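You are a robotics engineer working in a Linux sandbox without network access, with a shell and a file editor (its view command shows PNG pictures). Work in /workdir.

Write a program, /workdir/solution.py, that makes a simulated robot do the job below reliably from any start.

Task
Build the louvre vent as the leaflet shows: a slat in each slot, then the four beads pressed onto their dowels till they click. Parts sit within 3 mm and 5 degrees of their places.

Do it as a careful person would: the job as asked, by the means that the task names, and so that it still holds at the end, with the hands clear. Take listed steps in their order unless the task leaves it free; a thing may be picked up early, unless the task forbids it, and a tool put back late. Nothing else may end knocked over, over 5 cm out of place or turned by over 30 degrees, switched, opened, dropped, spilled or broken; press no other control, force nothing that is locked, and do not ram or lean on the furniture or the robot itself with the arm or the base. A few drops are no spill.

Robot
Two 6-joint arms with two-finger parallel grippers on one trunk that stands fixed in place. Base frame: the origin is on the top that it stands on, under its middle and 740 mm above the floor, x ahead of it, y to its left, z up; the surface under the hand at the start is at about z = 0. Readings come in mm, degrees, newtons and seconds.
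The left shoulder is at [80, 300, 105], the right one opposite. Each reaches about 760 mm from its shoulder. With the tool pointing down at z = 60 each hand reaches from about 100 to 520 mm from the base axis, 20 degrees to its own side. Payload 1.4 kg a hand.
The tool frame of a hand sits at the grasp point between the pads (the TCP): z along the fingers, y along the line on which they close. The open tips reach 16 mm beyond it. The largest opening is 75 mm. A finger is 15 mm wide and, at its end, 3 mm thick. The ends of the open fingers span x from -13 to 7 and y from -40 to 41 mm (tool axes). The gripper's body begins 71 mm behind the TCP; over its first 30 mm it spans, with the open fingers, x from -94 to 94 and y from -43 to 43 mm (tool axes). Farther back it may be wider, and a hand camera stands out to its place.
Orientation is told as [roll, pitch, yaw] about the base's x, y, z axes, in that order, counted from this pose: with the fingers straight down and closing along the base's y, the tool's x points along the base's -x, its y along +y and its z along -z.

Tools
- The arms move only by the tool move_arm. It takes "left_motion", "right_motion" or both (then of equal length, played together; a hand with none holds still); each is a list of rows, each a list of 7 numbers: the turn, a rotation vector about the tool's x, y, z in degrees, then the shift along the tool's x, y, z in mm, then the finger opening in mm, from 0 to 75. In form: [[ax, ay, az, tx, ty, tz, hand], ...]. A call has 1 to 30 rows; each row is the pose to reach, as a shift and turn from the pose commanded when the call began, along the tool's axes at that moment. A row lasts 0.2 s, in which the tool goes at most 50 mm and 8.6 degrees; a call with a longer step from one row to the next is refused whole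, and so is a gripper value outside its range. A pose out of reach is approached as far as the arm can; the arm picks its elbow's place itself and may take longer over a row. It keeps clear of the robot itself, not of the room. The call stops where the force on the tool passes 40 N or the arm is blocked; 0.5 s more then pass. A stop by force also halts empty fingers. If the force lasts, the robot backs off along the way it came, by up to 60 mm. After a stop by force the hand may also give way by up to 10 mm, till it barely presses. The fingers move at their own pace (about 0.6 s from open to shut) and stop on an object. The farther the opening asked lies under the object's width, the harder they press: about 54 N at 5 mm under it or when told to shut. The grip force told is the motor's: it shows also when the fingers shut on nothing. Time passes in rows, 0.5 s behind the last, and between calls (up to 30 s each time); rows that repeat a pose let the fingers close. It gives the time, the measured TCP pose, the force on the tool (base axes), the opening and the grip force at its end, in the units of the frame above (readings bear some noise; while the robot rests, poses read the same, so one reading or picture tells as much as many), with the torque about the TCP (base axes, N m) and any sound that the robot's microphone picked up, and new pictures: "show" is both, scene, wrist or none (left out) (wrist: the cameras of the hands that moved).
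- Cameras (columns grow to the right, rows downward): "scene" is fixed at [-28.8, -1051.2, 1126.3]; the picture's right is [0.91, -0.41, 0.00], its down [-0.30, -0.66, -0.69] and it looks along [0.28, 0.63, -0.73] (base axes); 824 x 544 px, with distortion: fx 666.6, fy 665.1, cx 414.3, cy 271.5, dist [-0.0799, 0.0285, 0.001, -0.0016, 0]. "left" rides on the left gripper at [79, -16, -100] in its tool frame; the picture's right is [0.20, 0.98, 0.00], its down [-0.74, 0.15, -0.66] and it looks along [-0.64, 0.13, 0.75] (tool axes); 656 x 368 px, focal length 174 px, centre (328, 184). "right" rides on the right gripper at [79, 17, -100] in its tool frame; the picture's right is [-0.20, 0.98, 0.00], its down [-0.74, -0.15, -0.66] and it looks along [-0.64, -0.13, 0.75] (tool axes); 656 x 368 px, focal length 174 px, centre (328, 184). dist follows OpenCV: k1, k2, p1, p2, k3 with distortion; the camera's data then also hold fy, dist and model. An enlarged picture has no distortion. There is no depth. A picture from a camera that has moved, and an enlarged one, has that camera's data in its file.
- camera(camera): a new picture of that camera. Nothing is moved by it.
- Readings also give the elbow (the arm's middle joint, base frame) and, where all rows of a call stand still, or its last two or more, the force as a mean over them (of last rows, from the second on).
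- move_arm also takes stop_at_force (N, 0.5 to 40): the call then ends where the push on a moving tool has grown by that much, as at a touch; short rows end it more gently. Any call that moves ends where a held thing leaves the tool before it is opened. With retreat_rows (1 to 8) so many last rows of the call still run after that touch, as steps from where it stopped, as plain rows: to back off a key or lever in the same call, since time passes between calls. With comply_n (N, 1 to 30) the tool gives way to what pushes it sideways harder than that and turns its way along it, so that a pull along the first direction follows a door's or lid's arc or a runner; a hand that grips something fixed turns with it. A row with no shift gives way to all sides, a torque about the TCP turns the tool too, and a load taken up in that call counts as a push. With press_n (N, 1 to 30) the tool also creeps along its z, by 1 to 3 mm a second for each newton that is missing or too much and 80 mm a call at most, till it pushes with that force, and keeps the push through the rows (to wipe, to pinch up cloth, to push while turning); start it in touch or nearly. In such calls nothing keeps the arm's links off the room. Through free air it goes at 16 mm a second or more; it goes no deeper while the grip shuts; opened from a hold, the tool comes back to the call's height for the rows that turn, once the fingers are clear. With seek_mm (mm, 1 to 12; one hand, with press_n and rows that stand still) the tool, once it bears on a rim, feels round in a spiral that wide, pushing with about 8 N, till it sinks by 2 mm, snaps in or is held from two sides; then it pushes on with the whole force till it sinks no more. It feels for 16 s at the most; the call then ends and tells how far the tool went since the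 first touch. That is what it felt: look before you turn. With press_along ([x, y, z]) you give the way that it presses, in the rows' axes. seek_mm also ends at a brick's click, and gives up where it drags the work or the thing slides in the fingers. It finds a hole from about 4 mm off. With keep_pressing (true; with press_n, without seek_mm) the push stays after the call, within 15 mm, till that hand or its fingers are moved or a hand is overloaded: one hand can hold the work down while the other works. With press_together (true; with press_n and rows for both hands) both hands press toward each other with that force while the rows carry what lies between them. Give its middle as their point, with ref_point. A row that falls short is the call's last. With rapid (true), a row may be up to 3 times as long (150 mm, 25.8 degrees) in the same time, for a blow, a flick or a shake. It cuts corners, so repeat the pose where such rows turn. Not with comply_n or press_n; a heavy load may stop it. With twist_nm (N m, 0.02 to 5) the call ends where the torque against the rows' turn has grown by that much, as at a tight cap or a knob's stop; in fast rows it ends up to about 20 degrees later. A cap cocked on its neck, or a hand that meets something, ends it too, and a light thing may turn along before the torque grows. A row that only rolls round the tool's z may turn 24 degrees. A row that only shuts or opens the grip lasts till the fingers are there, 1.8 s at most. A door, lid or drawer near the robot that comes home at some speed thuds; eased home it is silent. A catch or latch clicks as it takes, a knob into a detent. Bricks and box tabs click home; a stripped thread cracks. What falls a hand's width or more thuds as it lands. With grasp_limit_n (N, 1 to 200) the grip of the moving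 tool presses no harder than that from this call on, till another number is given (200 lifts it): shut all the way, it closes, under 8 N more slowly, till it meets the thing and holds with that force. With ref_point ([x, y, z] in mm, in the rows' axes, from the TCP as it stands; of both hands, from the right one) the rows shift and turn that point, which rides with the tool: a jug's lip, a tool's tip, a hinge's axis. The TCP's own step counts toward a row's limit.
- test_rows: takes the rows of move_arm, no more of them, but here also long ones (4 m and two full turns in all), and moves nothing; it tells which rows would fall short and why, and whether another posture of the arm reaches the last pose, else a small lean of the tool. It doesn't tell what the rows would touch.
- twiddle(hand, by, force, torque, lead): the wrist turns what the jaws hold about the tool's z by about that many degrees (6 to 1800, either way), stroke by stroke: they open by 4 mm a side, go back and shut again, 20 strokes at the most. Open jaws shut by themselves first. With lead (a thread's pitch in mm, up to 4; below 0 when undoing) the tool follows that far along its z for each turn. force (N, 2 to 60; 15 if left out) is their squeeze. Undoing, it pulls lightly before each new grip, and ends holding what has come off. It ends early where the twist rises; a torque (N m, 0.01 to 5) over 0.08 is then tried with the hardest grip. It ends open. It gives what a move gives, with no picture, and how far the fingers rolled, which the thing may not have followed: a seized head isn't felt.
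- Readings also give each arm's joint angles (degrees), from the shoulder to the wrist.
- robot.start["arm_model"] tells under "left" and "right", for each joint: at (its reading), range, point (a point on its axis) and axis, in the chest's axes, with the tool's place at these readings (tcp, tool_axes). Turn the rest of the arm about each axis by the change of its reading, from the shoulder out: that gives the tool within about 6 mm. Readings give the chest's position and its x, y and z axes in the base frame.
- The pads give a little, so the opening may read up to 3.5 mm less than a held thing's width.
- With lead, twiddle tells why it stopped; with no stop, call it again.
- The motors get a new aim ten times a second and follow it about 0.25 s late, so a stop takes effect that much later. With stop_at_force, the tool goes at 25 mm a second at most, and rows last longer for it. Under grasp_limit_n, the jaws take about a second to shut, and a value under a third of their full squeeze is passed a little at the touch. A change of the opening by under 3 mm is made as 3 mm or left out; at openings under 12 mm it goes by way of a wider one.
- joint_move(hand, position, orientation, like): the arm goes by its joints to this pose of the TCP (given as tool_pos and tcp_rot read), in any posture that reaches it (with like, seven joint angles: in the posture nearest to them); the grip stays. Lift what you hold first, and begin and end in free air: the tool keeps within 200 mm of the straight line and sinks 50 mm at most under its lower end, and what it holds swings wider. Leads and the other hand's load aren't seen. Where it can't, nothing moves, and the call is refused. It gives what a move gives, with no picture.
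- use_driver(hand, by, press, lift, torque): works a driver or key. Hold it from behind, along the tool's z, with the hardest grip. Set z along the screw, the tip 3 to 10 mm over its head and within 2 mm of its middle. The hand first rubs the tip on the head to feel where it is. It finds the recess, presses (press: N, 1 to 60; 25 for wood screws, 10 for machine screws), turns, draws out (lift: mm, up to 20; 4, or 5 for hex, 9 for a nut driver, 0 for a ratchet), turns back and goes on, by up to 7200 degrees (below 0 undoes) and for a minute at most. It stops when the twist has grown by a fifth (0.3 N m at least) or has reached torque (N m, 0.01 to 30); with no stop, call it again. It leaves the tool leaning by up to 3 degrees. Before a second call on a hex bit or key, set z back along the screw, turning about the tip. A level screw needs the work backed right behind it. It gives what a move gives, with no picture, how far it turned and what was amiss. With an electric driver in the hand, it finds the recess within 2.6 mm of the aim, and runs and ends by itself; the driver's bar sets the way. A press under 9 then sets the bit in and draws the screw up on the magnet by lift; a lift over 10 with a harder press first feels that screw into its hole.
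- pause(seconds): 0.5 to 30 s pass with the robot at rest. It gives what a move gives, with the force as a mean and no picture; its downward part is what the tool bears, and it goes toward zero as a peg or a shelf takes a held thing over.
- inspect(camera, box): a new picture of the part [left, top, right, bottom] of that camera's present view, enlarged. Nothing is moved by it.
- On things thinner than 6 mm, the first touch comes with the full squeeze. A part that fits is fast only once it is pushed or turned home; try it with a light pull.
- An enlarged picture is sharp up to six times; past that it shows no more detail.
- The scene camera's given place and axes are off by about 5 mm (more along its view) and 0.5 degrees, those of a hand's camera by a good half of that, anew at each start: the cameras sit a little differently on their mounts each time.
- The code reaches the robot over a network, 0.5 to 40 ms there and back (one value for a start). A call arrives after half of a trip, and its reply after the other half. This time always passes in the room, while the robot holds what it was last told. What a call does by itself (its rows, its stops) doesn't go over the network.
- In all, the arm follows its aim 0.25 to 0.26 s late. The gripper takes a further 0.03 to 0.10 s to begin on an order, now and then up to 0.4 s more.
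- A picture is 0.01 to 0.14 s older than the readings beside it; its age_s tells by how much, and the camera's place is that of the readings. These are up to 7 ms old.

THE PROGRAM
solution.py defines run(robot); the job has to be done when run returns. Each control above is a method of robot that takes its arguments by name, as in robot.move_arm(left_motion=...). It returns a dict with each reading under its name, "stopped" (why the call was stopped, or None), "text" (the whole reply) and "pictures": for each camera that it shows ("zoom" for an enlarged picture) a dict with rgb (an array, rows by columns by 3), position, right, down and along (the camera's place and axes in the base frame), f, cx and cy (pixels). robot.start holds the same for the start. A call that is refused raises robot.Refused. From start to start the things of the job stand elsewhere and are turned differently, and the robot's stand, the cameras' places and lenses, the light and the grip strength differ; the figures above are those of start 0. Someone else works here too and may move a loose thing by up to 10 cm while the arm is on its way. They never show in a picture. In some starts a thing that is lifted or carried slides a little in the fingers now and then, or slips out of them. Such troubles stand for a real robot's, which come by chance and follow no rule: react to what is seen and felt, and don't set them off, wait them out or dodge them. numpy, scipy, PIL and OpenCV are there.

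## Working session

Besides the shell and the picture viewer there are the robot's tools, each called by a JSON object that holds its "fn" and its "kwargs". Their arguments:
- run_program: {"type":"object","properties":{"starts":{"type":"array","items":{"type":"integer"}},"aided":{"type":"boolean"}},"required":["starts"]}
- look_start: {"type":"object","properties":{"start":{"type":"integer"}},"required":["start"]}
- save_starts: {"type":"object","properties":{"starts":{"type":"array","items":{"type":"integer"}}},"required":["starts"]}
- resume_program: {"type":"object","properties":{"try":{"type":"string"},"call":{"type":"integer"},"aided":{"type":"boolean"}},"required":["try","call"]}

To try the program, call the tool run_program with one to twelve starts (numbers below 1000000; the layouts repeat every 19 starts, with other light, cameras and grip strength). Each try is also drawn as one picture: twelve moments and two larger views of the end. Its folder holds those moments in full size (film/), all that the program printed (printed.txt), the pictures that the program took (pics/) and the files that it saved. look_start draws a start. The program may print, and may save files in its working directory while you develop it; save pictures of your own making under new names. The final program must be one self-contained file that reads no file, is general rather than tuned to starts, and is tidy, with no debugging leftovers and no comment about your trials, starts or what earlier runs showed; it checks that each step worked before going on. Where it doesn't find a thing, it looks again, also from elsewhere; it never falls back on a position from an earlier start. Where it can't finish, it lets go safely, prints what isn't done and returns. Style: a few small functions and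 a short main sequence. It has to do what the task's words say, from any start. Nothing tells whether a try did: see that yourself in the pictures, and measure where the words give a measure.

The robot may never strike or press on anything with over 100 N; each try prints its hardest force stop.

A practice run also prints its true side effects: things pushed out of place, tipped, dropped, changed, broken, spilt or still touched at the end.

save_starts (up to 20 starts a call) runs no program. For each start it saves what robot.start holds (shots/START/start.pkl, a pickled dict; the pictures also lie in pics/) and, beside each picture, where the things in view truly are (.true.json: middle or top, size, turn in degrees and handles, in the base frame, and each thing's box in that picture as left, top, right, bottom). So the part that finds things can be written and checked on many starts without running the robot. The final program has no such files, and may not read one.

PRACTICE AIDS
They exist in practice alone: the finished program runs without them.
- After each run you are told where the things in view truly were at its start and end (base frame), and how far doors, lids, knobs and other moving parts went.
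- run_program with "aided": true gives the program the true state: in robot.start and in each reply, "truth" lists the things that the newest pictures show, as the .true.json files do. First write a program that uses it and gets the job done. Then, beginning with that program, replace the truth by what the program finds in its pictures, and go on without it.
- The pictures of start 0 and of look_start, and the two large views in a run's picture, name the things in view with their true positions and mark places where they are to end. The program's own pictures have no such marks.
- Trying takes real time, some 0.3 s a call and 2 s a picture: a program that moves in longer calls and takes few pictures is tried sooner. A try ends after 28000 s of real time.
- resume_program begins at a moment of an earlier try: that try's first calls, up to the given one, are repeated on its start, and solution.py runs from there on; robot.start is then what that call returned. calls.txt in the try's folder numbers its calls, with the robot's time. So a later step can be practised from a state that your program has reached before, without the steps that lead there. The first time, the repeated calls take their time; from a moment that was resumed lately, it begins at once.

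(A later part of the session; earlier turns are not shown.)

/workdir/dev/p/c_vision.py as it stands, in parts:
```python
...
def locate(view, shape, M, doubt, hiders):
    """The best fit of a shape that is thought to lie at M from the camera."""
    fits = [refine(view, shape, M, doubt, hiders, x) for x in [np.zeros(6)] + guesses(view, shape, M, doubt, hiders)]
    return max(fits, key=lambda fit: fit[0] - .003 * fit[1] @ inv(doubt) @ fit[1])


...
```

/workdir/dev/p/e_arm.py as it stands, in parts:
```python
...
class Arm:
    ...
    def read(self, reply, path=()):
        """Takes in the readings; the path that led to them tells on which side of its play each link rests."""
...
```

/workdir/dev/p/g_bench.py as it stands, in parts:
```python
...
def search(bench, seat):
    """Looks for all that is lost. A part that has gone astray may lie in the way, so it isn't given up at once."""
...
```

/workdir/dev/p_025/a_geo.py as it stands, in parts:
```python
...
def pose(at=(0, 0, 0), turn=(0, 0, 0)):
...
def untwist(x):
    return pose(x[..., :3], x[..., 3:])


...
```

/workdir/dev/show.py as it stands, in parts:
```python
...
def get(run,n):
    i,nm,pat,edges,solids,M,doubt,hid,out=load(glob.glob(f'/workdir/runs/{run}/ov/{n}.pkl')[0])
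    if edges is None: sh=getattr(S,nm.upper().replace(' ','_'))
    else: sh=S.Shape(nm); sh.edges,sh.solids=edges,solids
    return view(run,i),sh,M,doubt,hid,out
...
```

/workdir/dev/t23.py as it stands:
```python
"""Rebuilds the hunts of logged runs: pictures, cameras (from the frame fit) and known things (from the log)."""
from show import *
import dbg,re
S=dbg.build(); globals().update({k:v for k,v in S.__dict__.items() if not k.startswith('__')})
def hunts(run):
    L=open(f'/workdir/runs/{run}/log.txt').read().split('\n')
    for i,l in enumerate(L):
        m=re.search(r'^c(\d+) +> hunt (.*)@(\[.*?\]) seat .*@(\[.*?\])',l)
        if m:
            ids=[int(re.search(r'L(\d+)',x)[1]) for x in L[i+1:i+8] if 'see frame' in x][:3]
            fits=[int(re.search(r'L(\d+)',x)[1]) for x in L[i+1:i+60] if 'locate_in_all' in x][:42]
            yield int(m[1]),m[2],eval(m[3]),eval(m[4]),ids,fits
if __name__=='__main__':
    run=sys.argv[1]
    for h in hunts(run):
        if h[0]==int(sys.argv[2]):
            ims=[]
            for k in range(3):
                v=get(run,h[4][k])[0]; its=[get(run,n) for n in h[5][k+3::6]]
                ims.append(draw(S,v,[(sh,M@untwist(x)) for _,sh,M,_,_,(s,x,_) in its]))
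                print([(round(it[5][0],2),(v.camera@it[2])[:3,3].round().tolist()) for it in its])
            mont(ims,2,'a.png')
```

```bash
cd /workdir/dev; cat > t27.py <<'E'
import os; os.environ['OMP_NUM_THREADS']='1'
from t23 import *
cv2.setNumThreads(1)
rng=np.random.default_rng(0); R=collections.defaultdict(list)
for run in sys.argv[1:]:
    L=open(f'/workdir/runs/{run}/log.txt').read().split('\n'); first=False
    for l in L:
        if '> take' in l: first=True
        m=re.search(r'L(\d+) p(\d+) see (long bead|short bead|holder) (\d\.\d+)',l)
        if m and first:
            first=False
            v,sh,M,doubt,hid,(s,x,_)=get(run,m[1])
            if s<.78: continue
            T=M@untwist(x); R[m[3],'true'].append(locate(v,sh,M,doubt,hid)[0])
            for d in ([(0,42,0),(0,-42,0),(rng.uniform(25,90)*rng.choice([-1,1]),0,0)] if m[3]=='holder' else [(rng.uniform(25,100)*k,rng.normal()*5,0) for k in (-1,1,-1,1)]):
                s2,x2,_=locate(v,sh,T@pose(d),doubt,hid)
                if norm((T@pose(d)@untwist(x2)-T)[:3,3])>8: R[m[3],'y' if d[0]==0 else 'x'].append(s2)
for k,a in sorted(R.items()): print(k,len(a),np.quantile(a,[0,.1,.5,.9,.97,1]).round(2))
E
cd ../runs; A=$(ls -d 026* | head -5); B=$(ls -d 026* | tail -5); cd ../dev; (python3 t27.py $A >/tmp/o1 & python3 t27.py $B > /tmp/o2; wait); cat /tmp/o1 /tmp/o2
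```

```text
('holder', 'true') 45 [0.88 0.91 0.94 0.96 0.96 0.98]
('holder', 'x') 42 [0.02 0.03 0.09 0.22 0.29 0.4 ]
('holder', 'y') 80 [0.13 0.29 0.44 0.65 0.7  0.75]
('long bead', 'true') 11 [0.88 0.88 0.93 0.95 0.95 0.95]
('long bead', 'x') 40 [0.09 0.1  0.3  0.83 0.89 0.89]
('short bead', 'true') 10 [0.85 0.85 0.9  0.94 0.94 0.94]
('short bead', 'x') 37 [0.06 0.07 0.17 0.31 0.33 0.38]
('holder', 'true') 45 [0.89 0.92 0.95 0.97 0.97 0.98]
('holder', 'x') 42 [0.02 0.04 0.13 0.29 0.4  0.56]
('holder', 'y') 81 [0.22 0.33 0.47 0.65 0.71 0.75]
('long bead', 'true') 12 [0.9  0.91 0.94 0.95 0.95 0.95]
('long bead', 'x') 47 [0.08 0.1  0.47 0.81 0.83 0.89]
('short bead', 'true') 10 [0.87 0.89 0.92 0.95 0.95 0.95]
('short bead', 'x') 34 [0.06 0.07 0.18 0.37 0.41 0.44]
```

```bash
cd /workdir/dev; ls; ls p; wc -l p/*.py; cat p/a_geo.py p/b*.py
```

```text
V.pkl
V2.pkl
V3.pkl
__pycache__
ana5.py
bundle.py
bundle2.py
bundle3.py
dbg.py
drops.py
ed.py
errm.py
exp1.py
exp2.py
exp3.py
exp4.py
exp5.py
exp6.py
exp7.py
feas.py
fing.py
fing2.py
fric.py
hook.py
hset.py
lg.sh
lq.sh
m.py
mock.py
mont.py
p
p_022
p_025
reach.py
seats.txt
show.py
slips.py
t1.py
t10.py
t11.py
t12.py
t13.py
t14.py
t15.py
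t16.py
t17.py
t18.py
t19.py
t2.py
t20.py
t21.py
t22.py
t23.py
t24.py
t25.py
t26.py
t27.py
t3.py
t4.py
t5.py
t6.py
t7.py
t8.py
t9.py
truth.py
vis.py
xlib.py
a_geo.py
b_shapes.py
c_vision.py
d_kin.py
e_arm.py
f_plan.py
g_bench.py
h_skills.py
i_main.py
  104 p/a_geo.py
  146 p/b_shapes.py
  223 p/c_vision.py
   39 p/d_kin.py
  188 p/e_arm.py
  219 p/f_plan.py
  176 p/g_bench.py
  216 p/h_skills.py
  120 p/i_main.py
 1431 total
"""Builds the louvre vent: nine slats into the frame's slots, then four beads onto their dowels.

Lengths are mm and angles degrees. A pose is a 4x4 matrix; a twist is a shift and a rotation vector.
Things are found and followed by fitting models of their edges to the pictures.
"""
import collections
import contextlib
import copy
import functools
import itertools

import cv2
import numpy as np
from scipy.spatial import ConvexHull
from scipy.spatial.transform import Rotation

EX, EY, EZ = np.eye(3)
inv, norm = np.linalg.inv, np.linalg.norm


class Trouble(Exception):
    """A step that did not work out."""


class NoGrip(Trouble):
    """No hand can take a part where it lies."""


class Lost(Trouble):
    """A thing is no longer where it was thought to be."""

    def __init__(self, thing, how):
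        super().__init__(f"the {thing.shape.name} {how}")
        self.thing = thing


# ---------------------------------------------------------------- geometry

def pose(at=(0, 0, 0), turn=(0, 0, 0)):
    at, w = np.broadcast_arrays(np.asarray(at, float), np.radians(turn))
    angle, K = norm(w, axis=-1)[..., None, None] / np.pi, np.cross(np.eye(3), w[..., None, :])
    M = np.zeros(at.shape[:-1] + (4, 4))
    M[..., :3, :3] = np.eye(3) + np.sinc(angle) * K + np.sinc(angle / 2) ** 2 / 2 * K @ K
    M[..., :3, 3], M[..., 3, 3] = at, 1
    return M


def about(axis, angle):
    return pose(turn=np.multiply.outer(angle, axis))


def along(axis, distance):
    return pose(np.multiply.outer(distance, axis))


def twist(M):
    turn = Rotation.from_matrix(M[..., :3, :3].reshape(-1, 3, 3)).as_rotvec(degrees=True)
    return np.concatenate([M[..., :3, 3], turn.reshape(M.shape[:-2] + (3,))], -1)


def untwist(x):
    return pose(x[..., :3], x[..., 3:])


def carried(M):
    """The matrix that takes a small twist from the axes M into those that M is given in."""
    R = M[:3, :3]
    return np.block([[R, np.radians(np.cross(M[:3, 3], R.T).T)], [0 * R, R]])


def spread(*sigmas):
    return np.diag(np.square(sigmas, dtype=float))


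def turned(M, X):
    return np.asarray(X, float) @ np.swapaxes(M[..., :3, :3], -1, -2)


def apply(M, X):
    return turned(M, X) + (M[..., None, :3, 3] if np.ndim(X) > 1 else M[..., :3, 3])


def unit(v):
    return v / (norm(v, axis=-1, keepdims=True) + 1e-12)


def grid(*axes):
    return np.array(list(itertools.product(*axes)), float)


def solid(points):
    """A convex body as the planes that bound it."""
    return np.unique(ConvexHull(points).equations.round(5), axis=0)


def placed(M, solids):
    back = inv(M)
    return [planes @ back for planes in solids]


def clearance(points, solids):
    """How far each set of points stays from the solids."""
    return np.min([(points @ s[:, :3].T + s[:, 3]).max(-1).min(-1) for s in solids], axis=0)


# ---------------------------------------------------------------- the parts

# How an edge shows: the weights of brightness and redness inside against outside, and whether the sign is known.
BRIGHTER, DARKER, REDDER, ORANGE, TOP, ANY = (1, 0, 1), (-1, 0, 1), (0, 2.5, 1), (0, .45, 1), (1, 1, 1), (.45, 2.5, 0)
EDGE = np.dtype([(k, float, 3) for k in ("at", "way", "out", "face", "back", "cue")] + [("length", float), ("weight", float)])
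SIDES = (-1, 1)
# A shape's pose as it rests on the bench, the level bars that it then shows (middle x, y, half length, half width),
# and how closely these tell its place.
Pattern = collections.namedtuple("Pattern", "rest level cue bars slack", defaults=[3])


class Shape:
    """Points on a thing's visible edges, the convex bodies that it fills, and the patterns that it makes from above."""

    def __init__(self, name, *patterns, sure=.85):
        self.name, self.patterns, self.edges, self.solids = name, patterns, np.zeros(0, EDGE), []
        self.sure = sure  # the share of its edges that has to fit to rule out a look-alike

    def edge(self, a, b, out, face, cue, back=None, step=3, weight=1):
        """An edge of a face; with the face behind it given, it counts only where it is an outline."""
        a, b = np.array([a, b], float)
        length = norm(b - a)
        new = np.zeros(int(np.ceil(length / step)), EDGE)
        new["at"] = (a + b) / 2 + np.outer((np.arange(len(new)) + .5) / len(new) - .5, b - a) * max(.6, 1 - 1.6 / length)
        new["way"], new["out"], new["face"], new["cue"] = (b - a) / length, out, face, cue
        new["back"], new["length"], new["weight"] = -np.array(face) if back is None else back, length / len(new), weight
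        self.edges = np.concatenate([self.edges, new])

    def hull(self, points, cue, step=3):
        """A convex body, seen by its outline. Short edges count more, as they alone tell where a bar ends."""
        hull = ConvexHull(points)
        for i, k in np.ndindex(hull.neighbors.shape):
            face, back = hull.equations[[i, hull.neighbors[i, k]], :3]
            if i < hull.neighbors[i, k] and face @ back < .999:
                a, b = np.delete(points[hull.simplices[i]], k, 0)
                self.edge(a, b, face + back, face, cue, back, step, 1 if norm(a - b) > 50 else 2.5)
        self.solids.append(solid(points))
        return self

    def plus(self, other, M):
        """This shape with another one built in at M."""
        both, new = copy.copy(self), other.edges.copy()
        new["at"] = apply(M, new["at"])
        for name in ("way", "out", "face", "back"):
            new[name] = turned(M, new[name])
        both.edges, both.solids = np.concatenate([self.edges, new]), self.solids + placed(M, other.solids)
        return both


SLANT, FRAME_TOP, SLOT_YS = 35, 40, -147.6 + 34 * np.arange(9)
DOWELS = [(x * 76.5, y * 120) for x in SIDES for y in SIDES] + [(x * 55, y * 177) for x in SIDES for y in SIDES]


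def frame_shape():
    z, run = FRAME_TOP, np.tan(np.radians(SLANT))
    shape = Shape("frame", Pattern(pose(), z, TOP, [(0, 0, 95, 195), (0, 0, -65, 165)]), sure=.6)
    for s in SIDES:
        shape.edge((s * 95, -195, z), (s * 95, 195, z), s * EX, EZ, TOP)
        shape.edge((s * 95, -195, 0), (s * 95, 195, 0), -EZ, s * EX, REDDER, step=6)
        shape.edge((s * 65, -165, 0), (s * 65, 165, 0), -EZ, -s * EX, REDDER, step=6)
        shape.edge((-65, s * 165, z), (65, s * 165, z), -s * EY, EZ, TOP)
        shape.edge((-65, s * 165, 0), (65, s * 165, 0), -EZ, -s * EY, REDDER, step=6)
        for a, b in zip(np.r_[-165, SLOT_YS + 5.4], np.r_[SLOT_YS - 7, 165]):
            shape.edge((s * 65, a, z), (s * 65, b, z), -s * EX, EZ, TOP)
        for y in SLOT_YS:
            shape.edge((s * 73, y - 4, z), (s * 73, y + 5.4, z), -s * EX, EZ, BRIGHTER)
            shape.edge((s * 65, y + 5.4, z), (s * 73, y + 5.4, z), -EY, EZ, BRIGHTER)
            for k in SIDES:
                shape.edge(*[(s * 65, y + k * 4.14 + d * run, z - d) for d in (6, 31)], -k * EY, -s * EX, BRIGHTER, step=4)
        for k in SIDES:
            shape.edge((k * 95, s * 195, z), (k * 38, s * 195, z), s * EY, EZ, TOP)
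            shape.edge((k * 95, s * 195, 0), (k * 45, s * 195, 0), -EZ, s * EY, REDDER, step=6)
        shape.solids += [solid(grid((s * 65, s * 95), (-195, 195), (0, z))), solid(grid((-95, 95), (s * 165, s * 195), (0, z)))]
    for x, y in DOWELS:
        shape.solids.append(solid(grid((x - 2.5, x + 2.5), (y - 2.5, y + 2.5), (z, z + 10))))
        for angle in range(0, 360, 20):
            back, out, face = turned(about(EZ, [angle - 10, angle, angle + 10]), EX)
            shape.edge((x, y, z + 1) + 3.05 * out, (x, y, z + 6.5) + 3.05 * out, out, face, DARKER, back, step=2)
    return shape


def slat_shape():
    corner = np.array([(72.5, 3, 15), (70.75, 2.43, 16.75), (69.6, .93, 17.9)])
    shape = Shape("slat", Pattern(pose((0, 0, 3), (90, 0, 0)), 4, TOP, [(0, 0, 72, 18)]))
    shape.hull((grid(SIDES, SIDES, SIDES)[:, None] * corner).reshape(-1, 3), ANY, step=2)
    shape.half, shape.offsets, shape.alike = np.array([72.5, 3, 18]), (0, 15, 30, 45, -20, -40), pose(turn=np.eye(4, 3, -1) * 180)
    return shape


def bead_shape(name, half, hole, offsets):
    ends = (-half, half)
    shape = Shape(name, Pattern(pose((0, 0, 6)), 7, ORANGE, [(0, 0, half, 12)]))
    shape.hull(np.r_[grid(ends, (-12, 12), (-6, 2.4)), grid(ends, (-8.5, 8.5), [6])], ORANGE)
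    for x, z, angle in grid((-hole, hole), (-6, 6), range(0, 360, 30)):
        out, way = turned(about(EZ, angle), [EX, EY])
        rim = (x, 0, z) + 3.3 * out
        shape.edge(rim - .8 * way, rim + .8 * way, -out, EZ, BRIGHTER, weight=2.5)
    shape.half, shape.offsets, shape.alike = np.array([half, 12, 6]), offsets, about(EZ, [0, 180])
    return shape


@functools.cache
def holder_shape(half, places):
    """A holder's block, with slats standing at these places along it."""
    patterns = Pattern(pose(), 46, TOP, [(0, y, 72, 3) for y in places]), Pattern(pose(), 14, REDDER, [(0, 0, 50, half)])
    shape = Shape("holder", *(pattern for pattern in patterns if pattern.bars))
    shape.hull(grid((-50, 50), (-half, half), (0, 22)), REDDER)
    for y in places:
        shape = shape.plus(SLAT, pose((0, y, 28)))
    return shape


def leaflet_shape():
    shape = Shape("leaflet", Pattern(pose(), 0, BRIGHTER, [(40, 0, 40, 210)], 40), sure=.68)
    corners = np.array([(0, -210, 1), (0, 210, 1), (153, 210, 265), (153, -210, 265)], float)
    face = unit(np.cross(corners[2] - corners[1], EY))
    for a, b in zip(corners, np.roll(corners, -1, 0)):
        shape.edge(a, b, (a + b) / 2 - corners.mean(0), face, BRIGHTER, step=6)
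    shape.solids.append(solid(np.r_[corners, corners * (1.25, 1, 0)]))
    return shape


@functools.cache
def hand_shape(opening):
    """The fingers' outlines and the gripper's bodies, in the tool's axes."""
    shape, slope = Shape("hand"), unit(EZ - EX)
    for s in SIDES:
        def at(*points):
            return (np.array(points) + opening / 2 * EY) * (1, s, 1)
        shape.edge(*at((7, 3.35, 13), (7, 6.4, -4)), s * EY, EX, DARKER, step=2)
        shape.edge(*at((7, 8.05, -12), (7.15, 21.4, -44)), s * EY, EX, DARKER)
        shape.edge(*at((7, -.65, 13), (7.15, 2.8, -44)), EX - s * EY, EX, DARKER, -s * EY)
        shape.edge(*at((-6.3, -.4, 13), (-37.1, 1.4, -20)), -EX - s * EY, -s * EY, DARKER, slope)
        shape.edge(*at((7, .4, 16), (7, 2.2, 16)), EZ, EX, DARKER, step=.6)
        for part in (FINGER[:2], FINGER[1:]):
            shape.solids.append(solid(at(*np.concatenate([grid((back, 7), (0, out), [z]) for z, back, out in part]))))
    shape.solids.append(solid(grid((-94, 12), np.multiply(SIDES, max(48, opening / 2 + 28)), (-56, -200))))
    return shape


FINGER = (16, -5, 2.8), (-8, -28, 7), (-56, -80, 26)  # sections: z, the back edge's x, the thickness
FRAME, SLAT, LEAFLET = frame_shape(), slat_shape(), leaflet_shape()
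LONG_BEAD = bead_shape("long bead", 164.5, 120, (45, 65, 85, 105, 130))
SHORT_BEAD = bead_shape("short bead", 88.5, 55, (0, -20, 20, 40, 65))
```

```bash
cd /workdir/dev; cat p/c*.py p/d*.py
```

```text
# ---------------------------------------------------------------- fitting shapes to pictures

RANDOM = np.random.default_rng(0)


class View:
    """An undistorted picture, or an enlarged part of one, as brightness and redness."""

    def __init__(self, picture):
        self.rgb = picture["rgb"].astype("f4")
        self.tone = np.dstack([self.rgb.mean(2), self.rgb[..., 0] - self.rgb[..., 1]])
        self.f, self.centre, self.size = picture["f"], np.array([picture["cx"], picture["cy"]]), np.array(self.rgb.shape[1::-1])
        self.camera = pose(picture["position"])
        self.camera[:3, :3] = Rotation.from_matrix(np.transpose([picture[k] for k in ("right", "down", "along")])).as_matrix()

    def project(self, Y):
        return Y[..., :2] / np.maximum(Y[..., 2:], 1) * self.f + self.centre

    def shows(self, Y):
        return (Y[..., 2] > 20) & (abs(self.project(Y) - self.size / 2) < self.size / 2 - 3).all(-1)


def sample(image, pixels):
    return cv2.remap(image, (pixels - .5).astype("f4"), None, cv2.INTER_LINEAR, borderMode=cv2.BORDER_REPLICATE)


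def first_hit(Y, solids):
    """Where the line of sight to each point, in the camera's axes, first meets one of the solids; 1 is at the point."""
    first = np.full(len(Y), 1e4)
    for planes in solids:
        rate = Y @ planes[:, :3].T + 1e-9
        meet = -(planes[:, 3] + .3) / rate
        enter = np.where(rate < 0, meet, 0).max(1)
        first = np.where(enter < np.where(rate > 0, meet, first[:, None]).min(1), np.minimum(enter, first), first)
    return first


def visible(view, shape, M, hiders):
    """The edge points that should show: the points, their pixels, outward directions, cues and weights."""
    edges = shape.edges
    Y = apply(M, edges["at"])
    ray = unit(Y) @ M[:3, :3]
    plain = (edges["face"] == -edges["back"]).all(1)
    seen = ((edges["face"] * ray).sum(1) * (edges["back"] * ray).sum(1) < -.03 * plain) & view.shows(Y)
    seen[seen] = first_hit(Y[seen], placed(M, shape.solids) + hiders) >= 1
    edges, Y = edges[seen], Y[seen]
    pixels = view.project(Y)
    way, out = (view.project(Y + .1 * turned(M, edges[k])) - pixels for k in ("way", "out"))
    normal = unit(way[:, ::-1] * (-1, 1))
    normal *= np.sign((out * normal).sum(1))[:, None]
    return edges["at"], pixels, normal, edges["cue"], edges["weight"] * (norm(way, axis=1) * edges["length"] * 2.5).clip(max=1.5)


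def contrast(step, cue):
    return np.where(cue[..., 2] > 0, (step * cue[..., :2]).sum(-1), norm(step * cue[..., :2], axis=-1))


def nearest_edges(view, pixels, normal, cue, reach):
    """How far along its normal each point's edge lies in the picture, and whether there is one."""
    offsets = np.arange(-reach - 1.5, reach + 1.6, .5)
    lines = pixels[:, None] + normal[:, None] * offsets[:, None]
    tone = sum(sample(view.tone, lines + (normal[:, ::-1] * (-k, k))[:, None]) for k in (-1, 0, 1)) / 3
    steps = contrast(tone[:, :-4] - tone[:, 4:], cue[:, None])
    a, b, c, offsets = steps[:, :-2], steps[:, 1:-1], steps[:, 2:], offsets[3:-3]
    power = np.where((b >= a) & (b > c), np.minimum(b / (tone[:, 3:-3, 0] + 20), .35), 0)
    best = np.arange(len(pixels)), (power * np.exp(-.5 * (offsets / reach) ** 2)).argmax(1)
    return offsets[best[1]] + .25 * (a - c)[best] / np.minimum((a - 2 * b + c)[best], -1e-6), power[best] > .05


def refine(view, shape, M, doubt, hiders, x):
    """Moves the shape at M by a twist onto the edges. Gives the share that fits, the twist and its doubt.
    A bar's long edges fit wherever it lies along them, so the share is cut if its ends and holes don't fit too."""
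    prior = inv(doubt)
    for reach in (4, 3, 2, 1.5):
        X, pixels, normal, cue, weight = visible(view, shape, M @ untwist(x), hiders)
        if not len(X):
            return 0, x, doubt
        offset, there = nearest_edges(view, pixels, normal, cue, reach)
        found = pixels + normal * offset[:, None]
        for k in range(4):
            Y = apply(M @ untwist(x), X)
            miss = ((view.project(Y) - found) * normal).sum(1)
            slope = view.f * np.c_[normal, -(normal * Y[:, :2]).sum(1) / Y[:, 2]] / Y[:, 2:] @ M[:3, :3]
            J = np.c_[slope, np.radians(np.cross(turned(untwist(x), X), slope))]
            trust = weight * there / (1 + (miss * (2 + k) / reach) ** 2) ** 2 / max(1, reach / 2) ** 2
            left = inv(J.T @ (J * trust[:, None]) + prior)
            x = x - left @ (J.T @ (trust * miss) + prior @ x)
    fits, crosswise = there * (abs(miss) < .8), weight * unit(slope)[:, 0] ** 2
    return weight @ fits / (weight.sum() + 8) * min(1, 3 * (crosswise @ fits + 1) / (crosswise.sum() + 1)), x, left


def guesses(view, shape, M, doubt, hiders):
    """Some twists within the doubt that lay the shape's edges roughly on the picture's."""
    X, pixels, normal, cue, weight = visible(view, shape, M, hiders)
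    if weight.sum() < 5:
        return []
    chosen = RANDOM.choice(len(X), 120, p=weight / weight.sum())
    X, pixels, normal, cue = X[chosen], pixels[chosen], normal[chosen], cue[chosen]
    root, prior = np.linalg.cholesky(doubt).T, inv(doubt)
    tries = RANDOM.normal(size=(3000, 6)) @ root * 1.3
    width = np.quantile(abs(((view.project(apply(M @ untwist(tries[:100]), X)) - pixels) * normal).sum(-1)).mean(0), .9)
    if width < 1.5:
        return []
    for shrink in (.3, .15, .08):
        blur = np.clip(width * shrink * 1.3, 1.2, 6)
        soft = cv2.GaussianBlur(view.tone, (0, 0), blur)
        at = view.project(apply(M @ untwist(tries), X))
        inner, outer = sample(soft, at - normal * blur), sample(soft, at + normal * blur)
        score = (contrast(inner - outer, cue) / (inner[..., 0] + outer[..., 0] + 40)).clip(-.03, .15).mean(1)
        best = tries[np.argsort((tries @ prior * tries).sum(1) * 3e-4 - score)[:30]]
        tries = np.r_[best, np.tile(best, (40, 1)) + RANDOM.normal(size=(1200, 6)) @ root * shrink]
    return list(best[[0, 1, 3, 9, 20]])


def locate(view, shape, M, doubt, hiders):
    """The best fit of a shape that is thought to lie at M from the camera."""
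    fits = [refine(view, shape, M, doubt, hiders, x) for x in [np.zeros(6)] + guesses(view, shape, M, doubt, hiders)]
    return max(fits, key=lambda fit: fit[0] - .003 * fit[1] @ inv(doubt) @ fit[1])


BENCH_XS, BENCH_YS, CELL = np.arange(20, 720, 3), np.arange(-780, 780, 3), 3


def spots(view, camera, pattern, yaws):
    """Where on the bench a pattern shows best."""
    Y = apply(inv(camera), np.stack(np.broadcast_arrays(BENCH_XS, BENCH_YS[:, None], pattern.level), -1))
    tone = cv2.GaussianBlur(sample(cv2.GaussianBlur(view.tone, (0, 0), .7), view.project(Y)), (0, 0), .8)
    slopes = np.array(np.gradient(tone @ np.array(pattern.cue[:2]))[::-1]) / (tone[..., 0] + 20) * view.shows(Y)
    slopes = (slopes / (norm(slopes, axis=0) + .04)).astype("f4")
    corners = [[(x + a * abs(dx), y + b * abs(dy), 0) for a, b in ((-1, -1), (1, -1), (1, 1), (-1, 1))[::int(np.sign(dx))]]
               for x, y, dx, dy in pattern.bars]
    sides = [(np.array(bar[i - 1]), np.array(bar[i])) for bar in corners for i in range(4)]
    points = np.concatenate([np.linspace(a, b, int(norm(b - a)) + 1) for a, b in sides])
    inward = np.concatenate([[np.cross(EZ, unit(b - a)) * (1 if norm(b - a) > 50 else 2.5)] * (int(norm(b - a)) + 1) for a, b in sides])
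    half, scores = int(norm(points, axis=1).max() / CELL) + 1, []
    for turn in about(EZ, yaws):
        column, row = np.rint(turned(turn, points)[:, :2].T / CELL).astype(int) + half
        kernels = np.zeros((2 * half + 1, 2 * half + 1, 3), "f4")
        np.add.at(kernels, (row, column), turned(turn, inward) / len(points))
        scores.append(sum(cv2.filter2D(slopes[k], -1, kernels[..., k], borderType=cv2.BORDER_CONSTANT) for k in (0, 1)))
    best, yaw = np.max(scores, 0), yaws[np.argmax(scores, 0)]
    peaks = np.argwhere(best == cv2.dilate(best, np.ones((11, 11))))
    peaks = peaks[np.argsort(-best[tuple(peaks.T)])[:30]]
    return [pose((BENCH_XS[j], BENCH_YS[i], 0), (0, 0, yaw[i, j])) for i, j in peaks if best[i, j] > .12]


def clues(view, known, hiders):
    """Maps of what the known things don't explain: edges, as vectors at twice their angle, and wood where the green
    bench should show (green counts against). With them comes a map of how far off the known things are."""
    tone = cv2.GaussianBlur(view.tone, (0, 0), .8)
    down, right = np.gradient(tone, axis=(0, 1))
    z = (((right + 1j * down) * (1, 2.5) / (tone[..., :1] + 20)) ** 2).sum(-1)
    mask = np.ones(z.shape, "u1")
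    for pixel in known.astype(int).tolist():
        cv2.circle(mask, pixel, 2, 0, -1)
    z *= mask / (abs(z) + 4e-4)
    rays = (grid(range(1, len(z), 2), range(1, len(z.T), 2))[:, ::-1] - view.centre) / view.f
    depth = first_hit(np.c_[rays, np.ones(len(rays))], hiders).reshape(len(z) // 2, -1).repeat(2, 0).repeat(2, 1)
    redness = tone[..., 1] / (tone[..., 0] + 20)
    wood = .4 * (redness > .01) * (depth > 1e3) - (redness < -.07)
    return np.dstack([z.real, z.imag, wood]).astype("f4"), cv2.dilate(depth.astype("f4"), np.ones((3, 3)))


def clue_match(view, maps, depth, edges, M):
    """For many poses before the camera, how well the outline of these edges and what lies within it agree with the clues."""
    def shown(Y):
        pixels = view.project(Y)
        return sample(maps, pixels) * (view.shows(Y) & (Y[..., 2] < sample(depth, pixels) + 6))[..., None]
    Y = apply(M, edges["at"])
    eye = -turned(np.swapaxes(M, 1, 2), M[:, None, :3, 3]) - edges["at"]
    outline = (edges["face"] * eye).sum(-1) * (edges["back"] * eye).sum(-1) < 0
    way = (view.project(Y + turned(M, edges["way"])) - view.project(Y)) @ (1, 1j)
    match = -(shown(Y) @ (1, -1j, 0) * way ** 2).real / (abs(way) ** 2 + 1e-6)
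    return (match * outline).sum(1) / (outline.sum(1) + 1) + .5 * shown(apply(M, edges["at"][::4] * (.9, .6, .6)))[..., 2].mean(1)


def lies_free(shape, M, solids):
    """Whether a bar at these poses keeps out of the solids."""
    axis = apply(M, np.linspace(-.9, .9, 9)[:, None] * shape.half * EX)
    return (clearance(axis[..., None, :], solids) < 1).mean(-1) < .3


def distinct(x, count):
    """The numbers of the first rows that each lie more than 1 from all those chosen before."""
    chosen, left = [], np.arange(len(x))
    while len(left) and len(chosen) < count:
        chosen.append(left[0])
        left = left[norm(x[left] - x[left[0]], axis=1) > 1]
    return chosen


def landings(shape, near, pictures, solids):
    """The poses around a place, clear of the solids, in which a bar best explains the clues in all pictures."""
    def poses(x):
        return pose(x[:, :3]) @ about(EZ, x[:, 5]) @ about(EY, x[:, 4]) @ about(EX, x[:, 3])
    weight = shape.edges["weight"] * shape.edges["length"]
    edges = shape.edges[np.searchsorted(weight.cumsum(), np.linspace(0, weight.sum(), 160, endpoint=False))]
    x = RANDOM.normal(0, (45, 45, 12, 6, 10, 35), (90000, 6))
    x[::3] *= (2.5, 2.5, 1, 1, 1, 2.5)
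    x += (*near[:2, 3], 28, 0, 0, np.degrees(np.arctan2(near[1, 0], near[0, 0])))
    x[:, 3] += RANDOM.choice([0, 0, 90, 90, 45, -45], len(x))
    for blur, keep, width in (5, 400, 1.5), (3, 250, 1), (2, 100, .6), (1.3, 40, .3), (.8, 20, .15), (.6, 8, 0):
        blurred = [(view, cv2.GaussianBlur(maps, (0, 0), blur), depth, inv(camera)) for view, camera, maps, depth in pictures]
        score = np.concatenate([sum(clue_match(view, maps, depth, edges, back @ M) for view, maps, depth, back in blurred)
                                for M in np.array_split(poses(x), 30)])
        x = x[np.argsort(-score)[:6000]]
        x = x[lies_free(shape, poses(x), solids)]
        x = x[distinct(x / (12, 8, 8, 30, 10, 8), keep)]
        if width:
            x = np.r_[x, RANDOM.normal(np.tile(x, (8000 // keep, 1)), width * np.array([4, 4, 5, 8, 4, 2.5]))]
    likeliest = poses(np.r_[x[:1], x[:1] * (1, 1, 1, 0, 1, 1)])
    return [*poses(x[1:]), *likeliest, *likeliest @ about(EX, 180)]


def locate_in_all(shape, M, shots):
    """Fits a shape near M to several pictures in turn. Gives the share that fits and the pose."""
    doubt, scores = spread(2, 2, 2, 5, 1.5, 1.5), []
    for view, camera, hiders in shots * 2:
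        score, x, left = locate(view, shape, inv(camera) @ M, doubt, hiders)
        M, doubt = M @ untwist(x), left + spread(.7, .7, .7, .5, .3, .3)
        scores.append(score)
    return np.mean(scores[len(shots):]), M

# ---------------------------------------------------------------- arm kinematics

SHOULDER, UPPER_ARM, FOREARM, BEND, WRIST, HAND = (20, 0, 105), 264, 252.2, 13.76, 74, (43.3, 0, 166.6)
LIMITS = np.array([[-140, -88, 2, -88, -88, -118], [140, 118, 175, 88, 88, 118]])
AXES = EZ, EY, EY, EY, EX, EZ
LINKS = pose(SHOULDER), along(EZ, UPPER_ARM), along(turned(about(EY, -BEND), EZ), FOREARM), along(EZ, WRIST), pose(), pose(HAND)


def links(q):
    """The poses of the arm's links over its foot, the last being the tool's."""
    return list(itertools.accumulate((about(a, q[..., j]) @ LINKS[j] for j, a in enumerate(AXES)), np.matmul))


def joints(tool):
    """The joint angles for tool poses over the arm's foot; the elbow is straightened past its limit out of reach."""
    wrist = apply(tool, -np.array(HAND))
    heading = np.arctan2(wrist[..., 1], wrist[..., 0])
    R = about(EZ, -np.degrees(heading)) @ tool
    pitch = np.pi - np.arctan2(R[..., 0, 2], -R[..., 2, 2])
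    out = np.hypot(wrist[..., 0], wrist[..., 1]) - SHOULDER[0] - WRIST * np.sin(pitch)
    up = wrist[..., 2] - SHOULDER[2] - WRIST * np.cos(pitch)
    fold = np.arccos(np.clip((out ** 2 + up ** 2 - UPPER_ARM ** 2 - FOREARM ** 2) / (2 * UPPER_ARM * FOREARM), -1, 1))
    lean = np.arctan2(out, up) - np.arctan2(FOREARM * np.sin(fold), UPPER_ARM + FOREARM * np.cos(fold))
    elbow = np.where(fold > .3, fold + np.radians(BEND), 0)
    return np.degrees(np.stack([heading, lean, elbow, pitch - lean - elbow, -np.arcsin(R[..., 1, 2].clip(-1, 1)),
                                np.arctan2(R[..., 1, 0], R[..., 1, 1])], -1))


def leeway(q):
    return np.minimum(q - LIMITS[0], LIMITS[1] - q).min(-1)


def levers(q):
    """For each joint, the lever on which the hand's weight hangs, in metres."""
    chain = links(q)
    return np.stack([np.cross(turned(M, a), chain[-1][..., :3, 3] / 2 + chain[-2][..., :3, 3] / 2 - before[..., :3, 3])[..., 2]
                     for a, M, before in zip(AXES, chain, [pose()] + chain)], -1) / 1000
```

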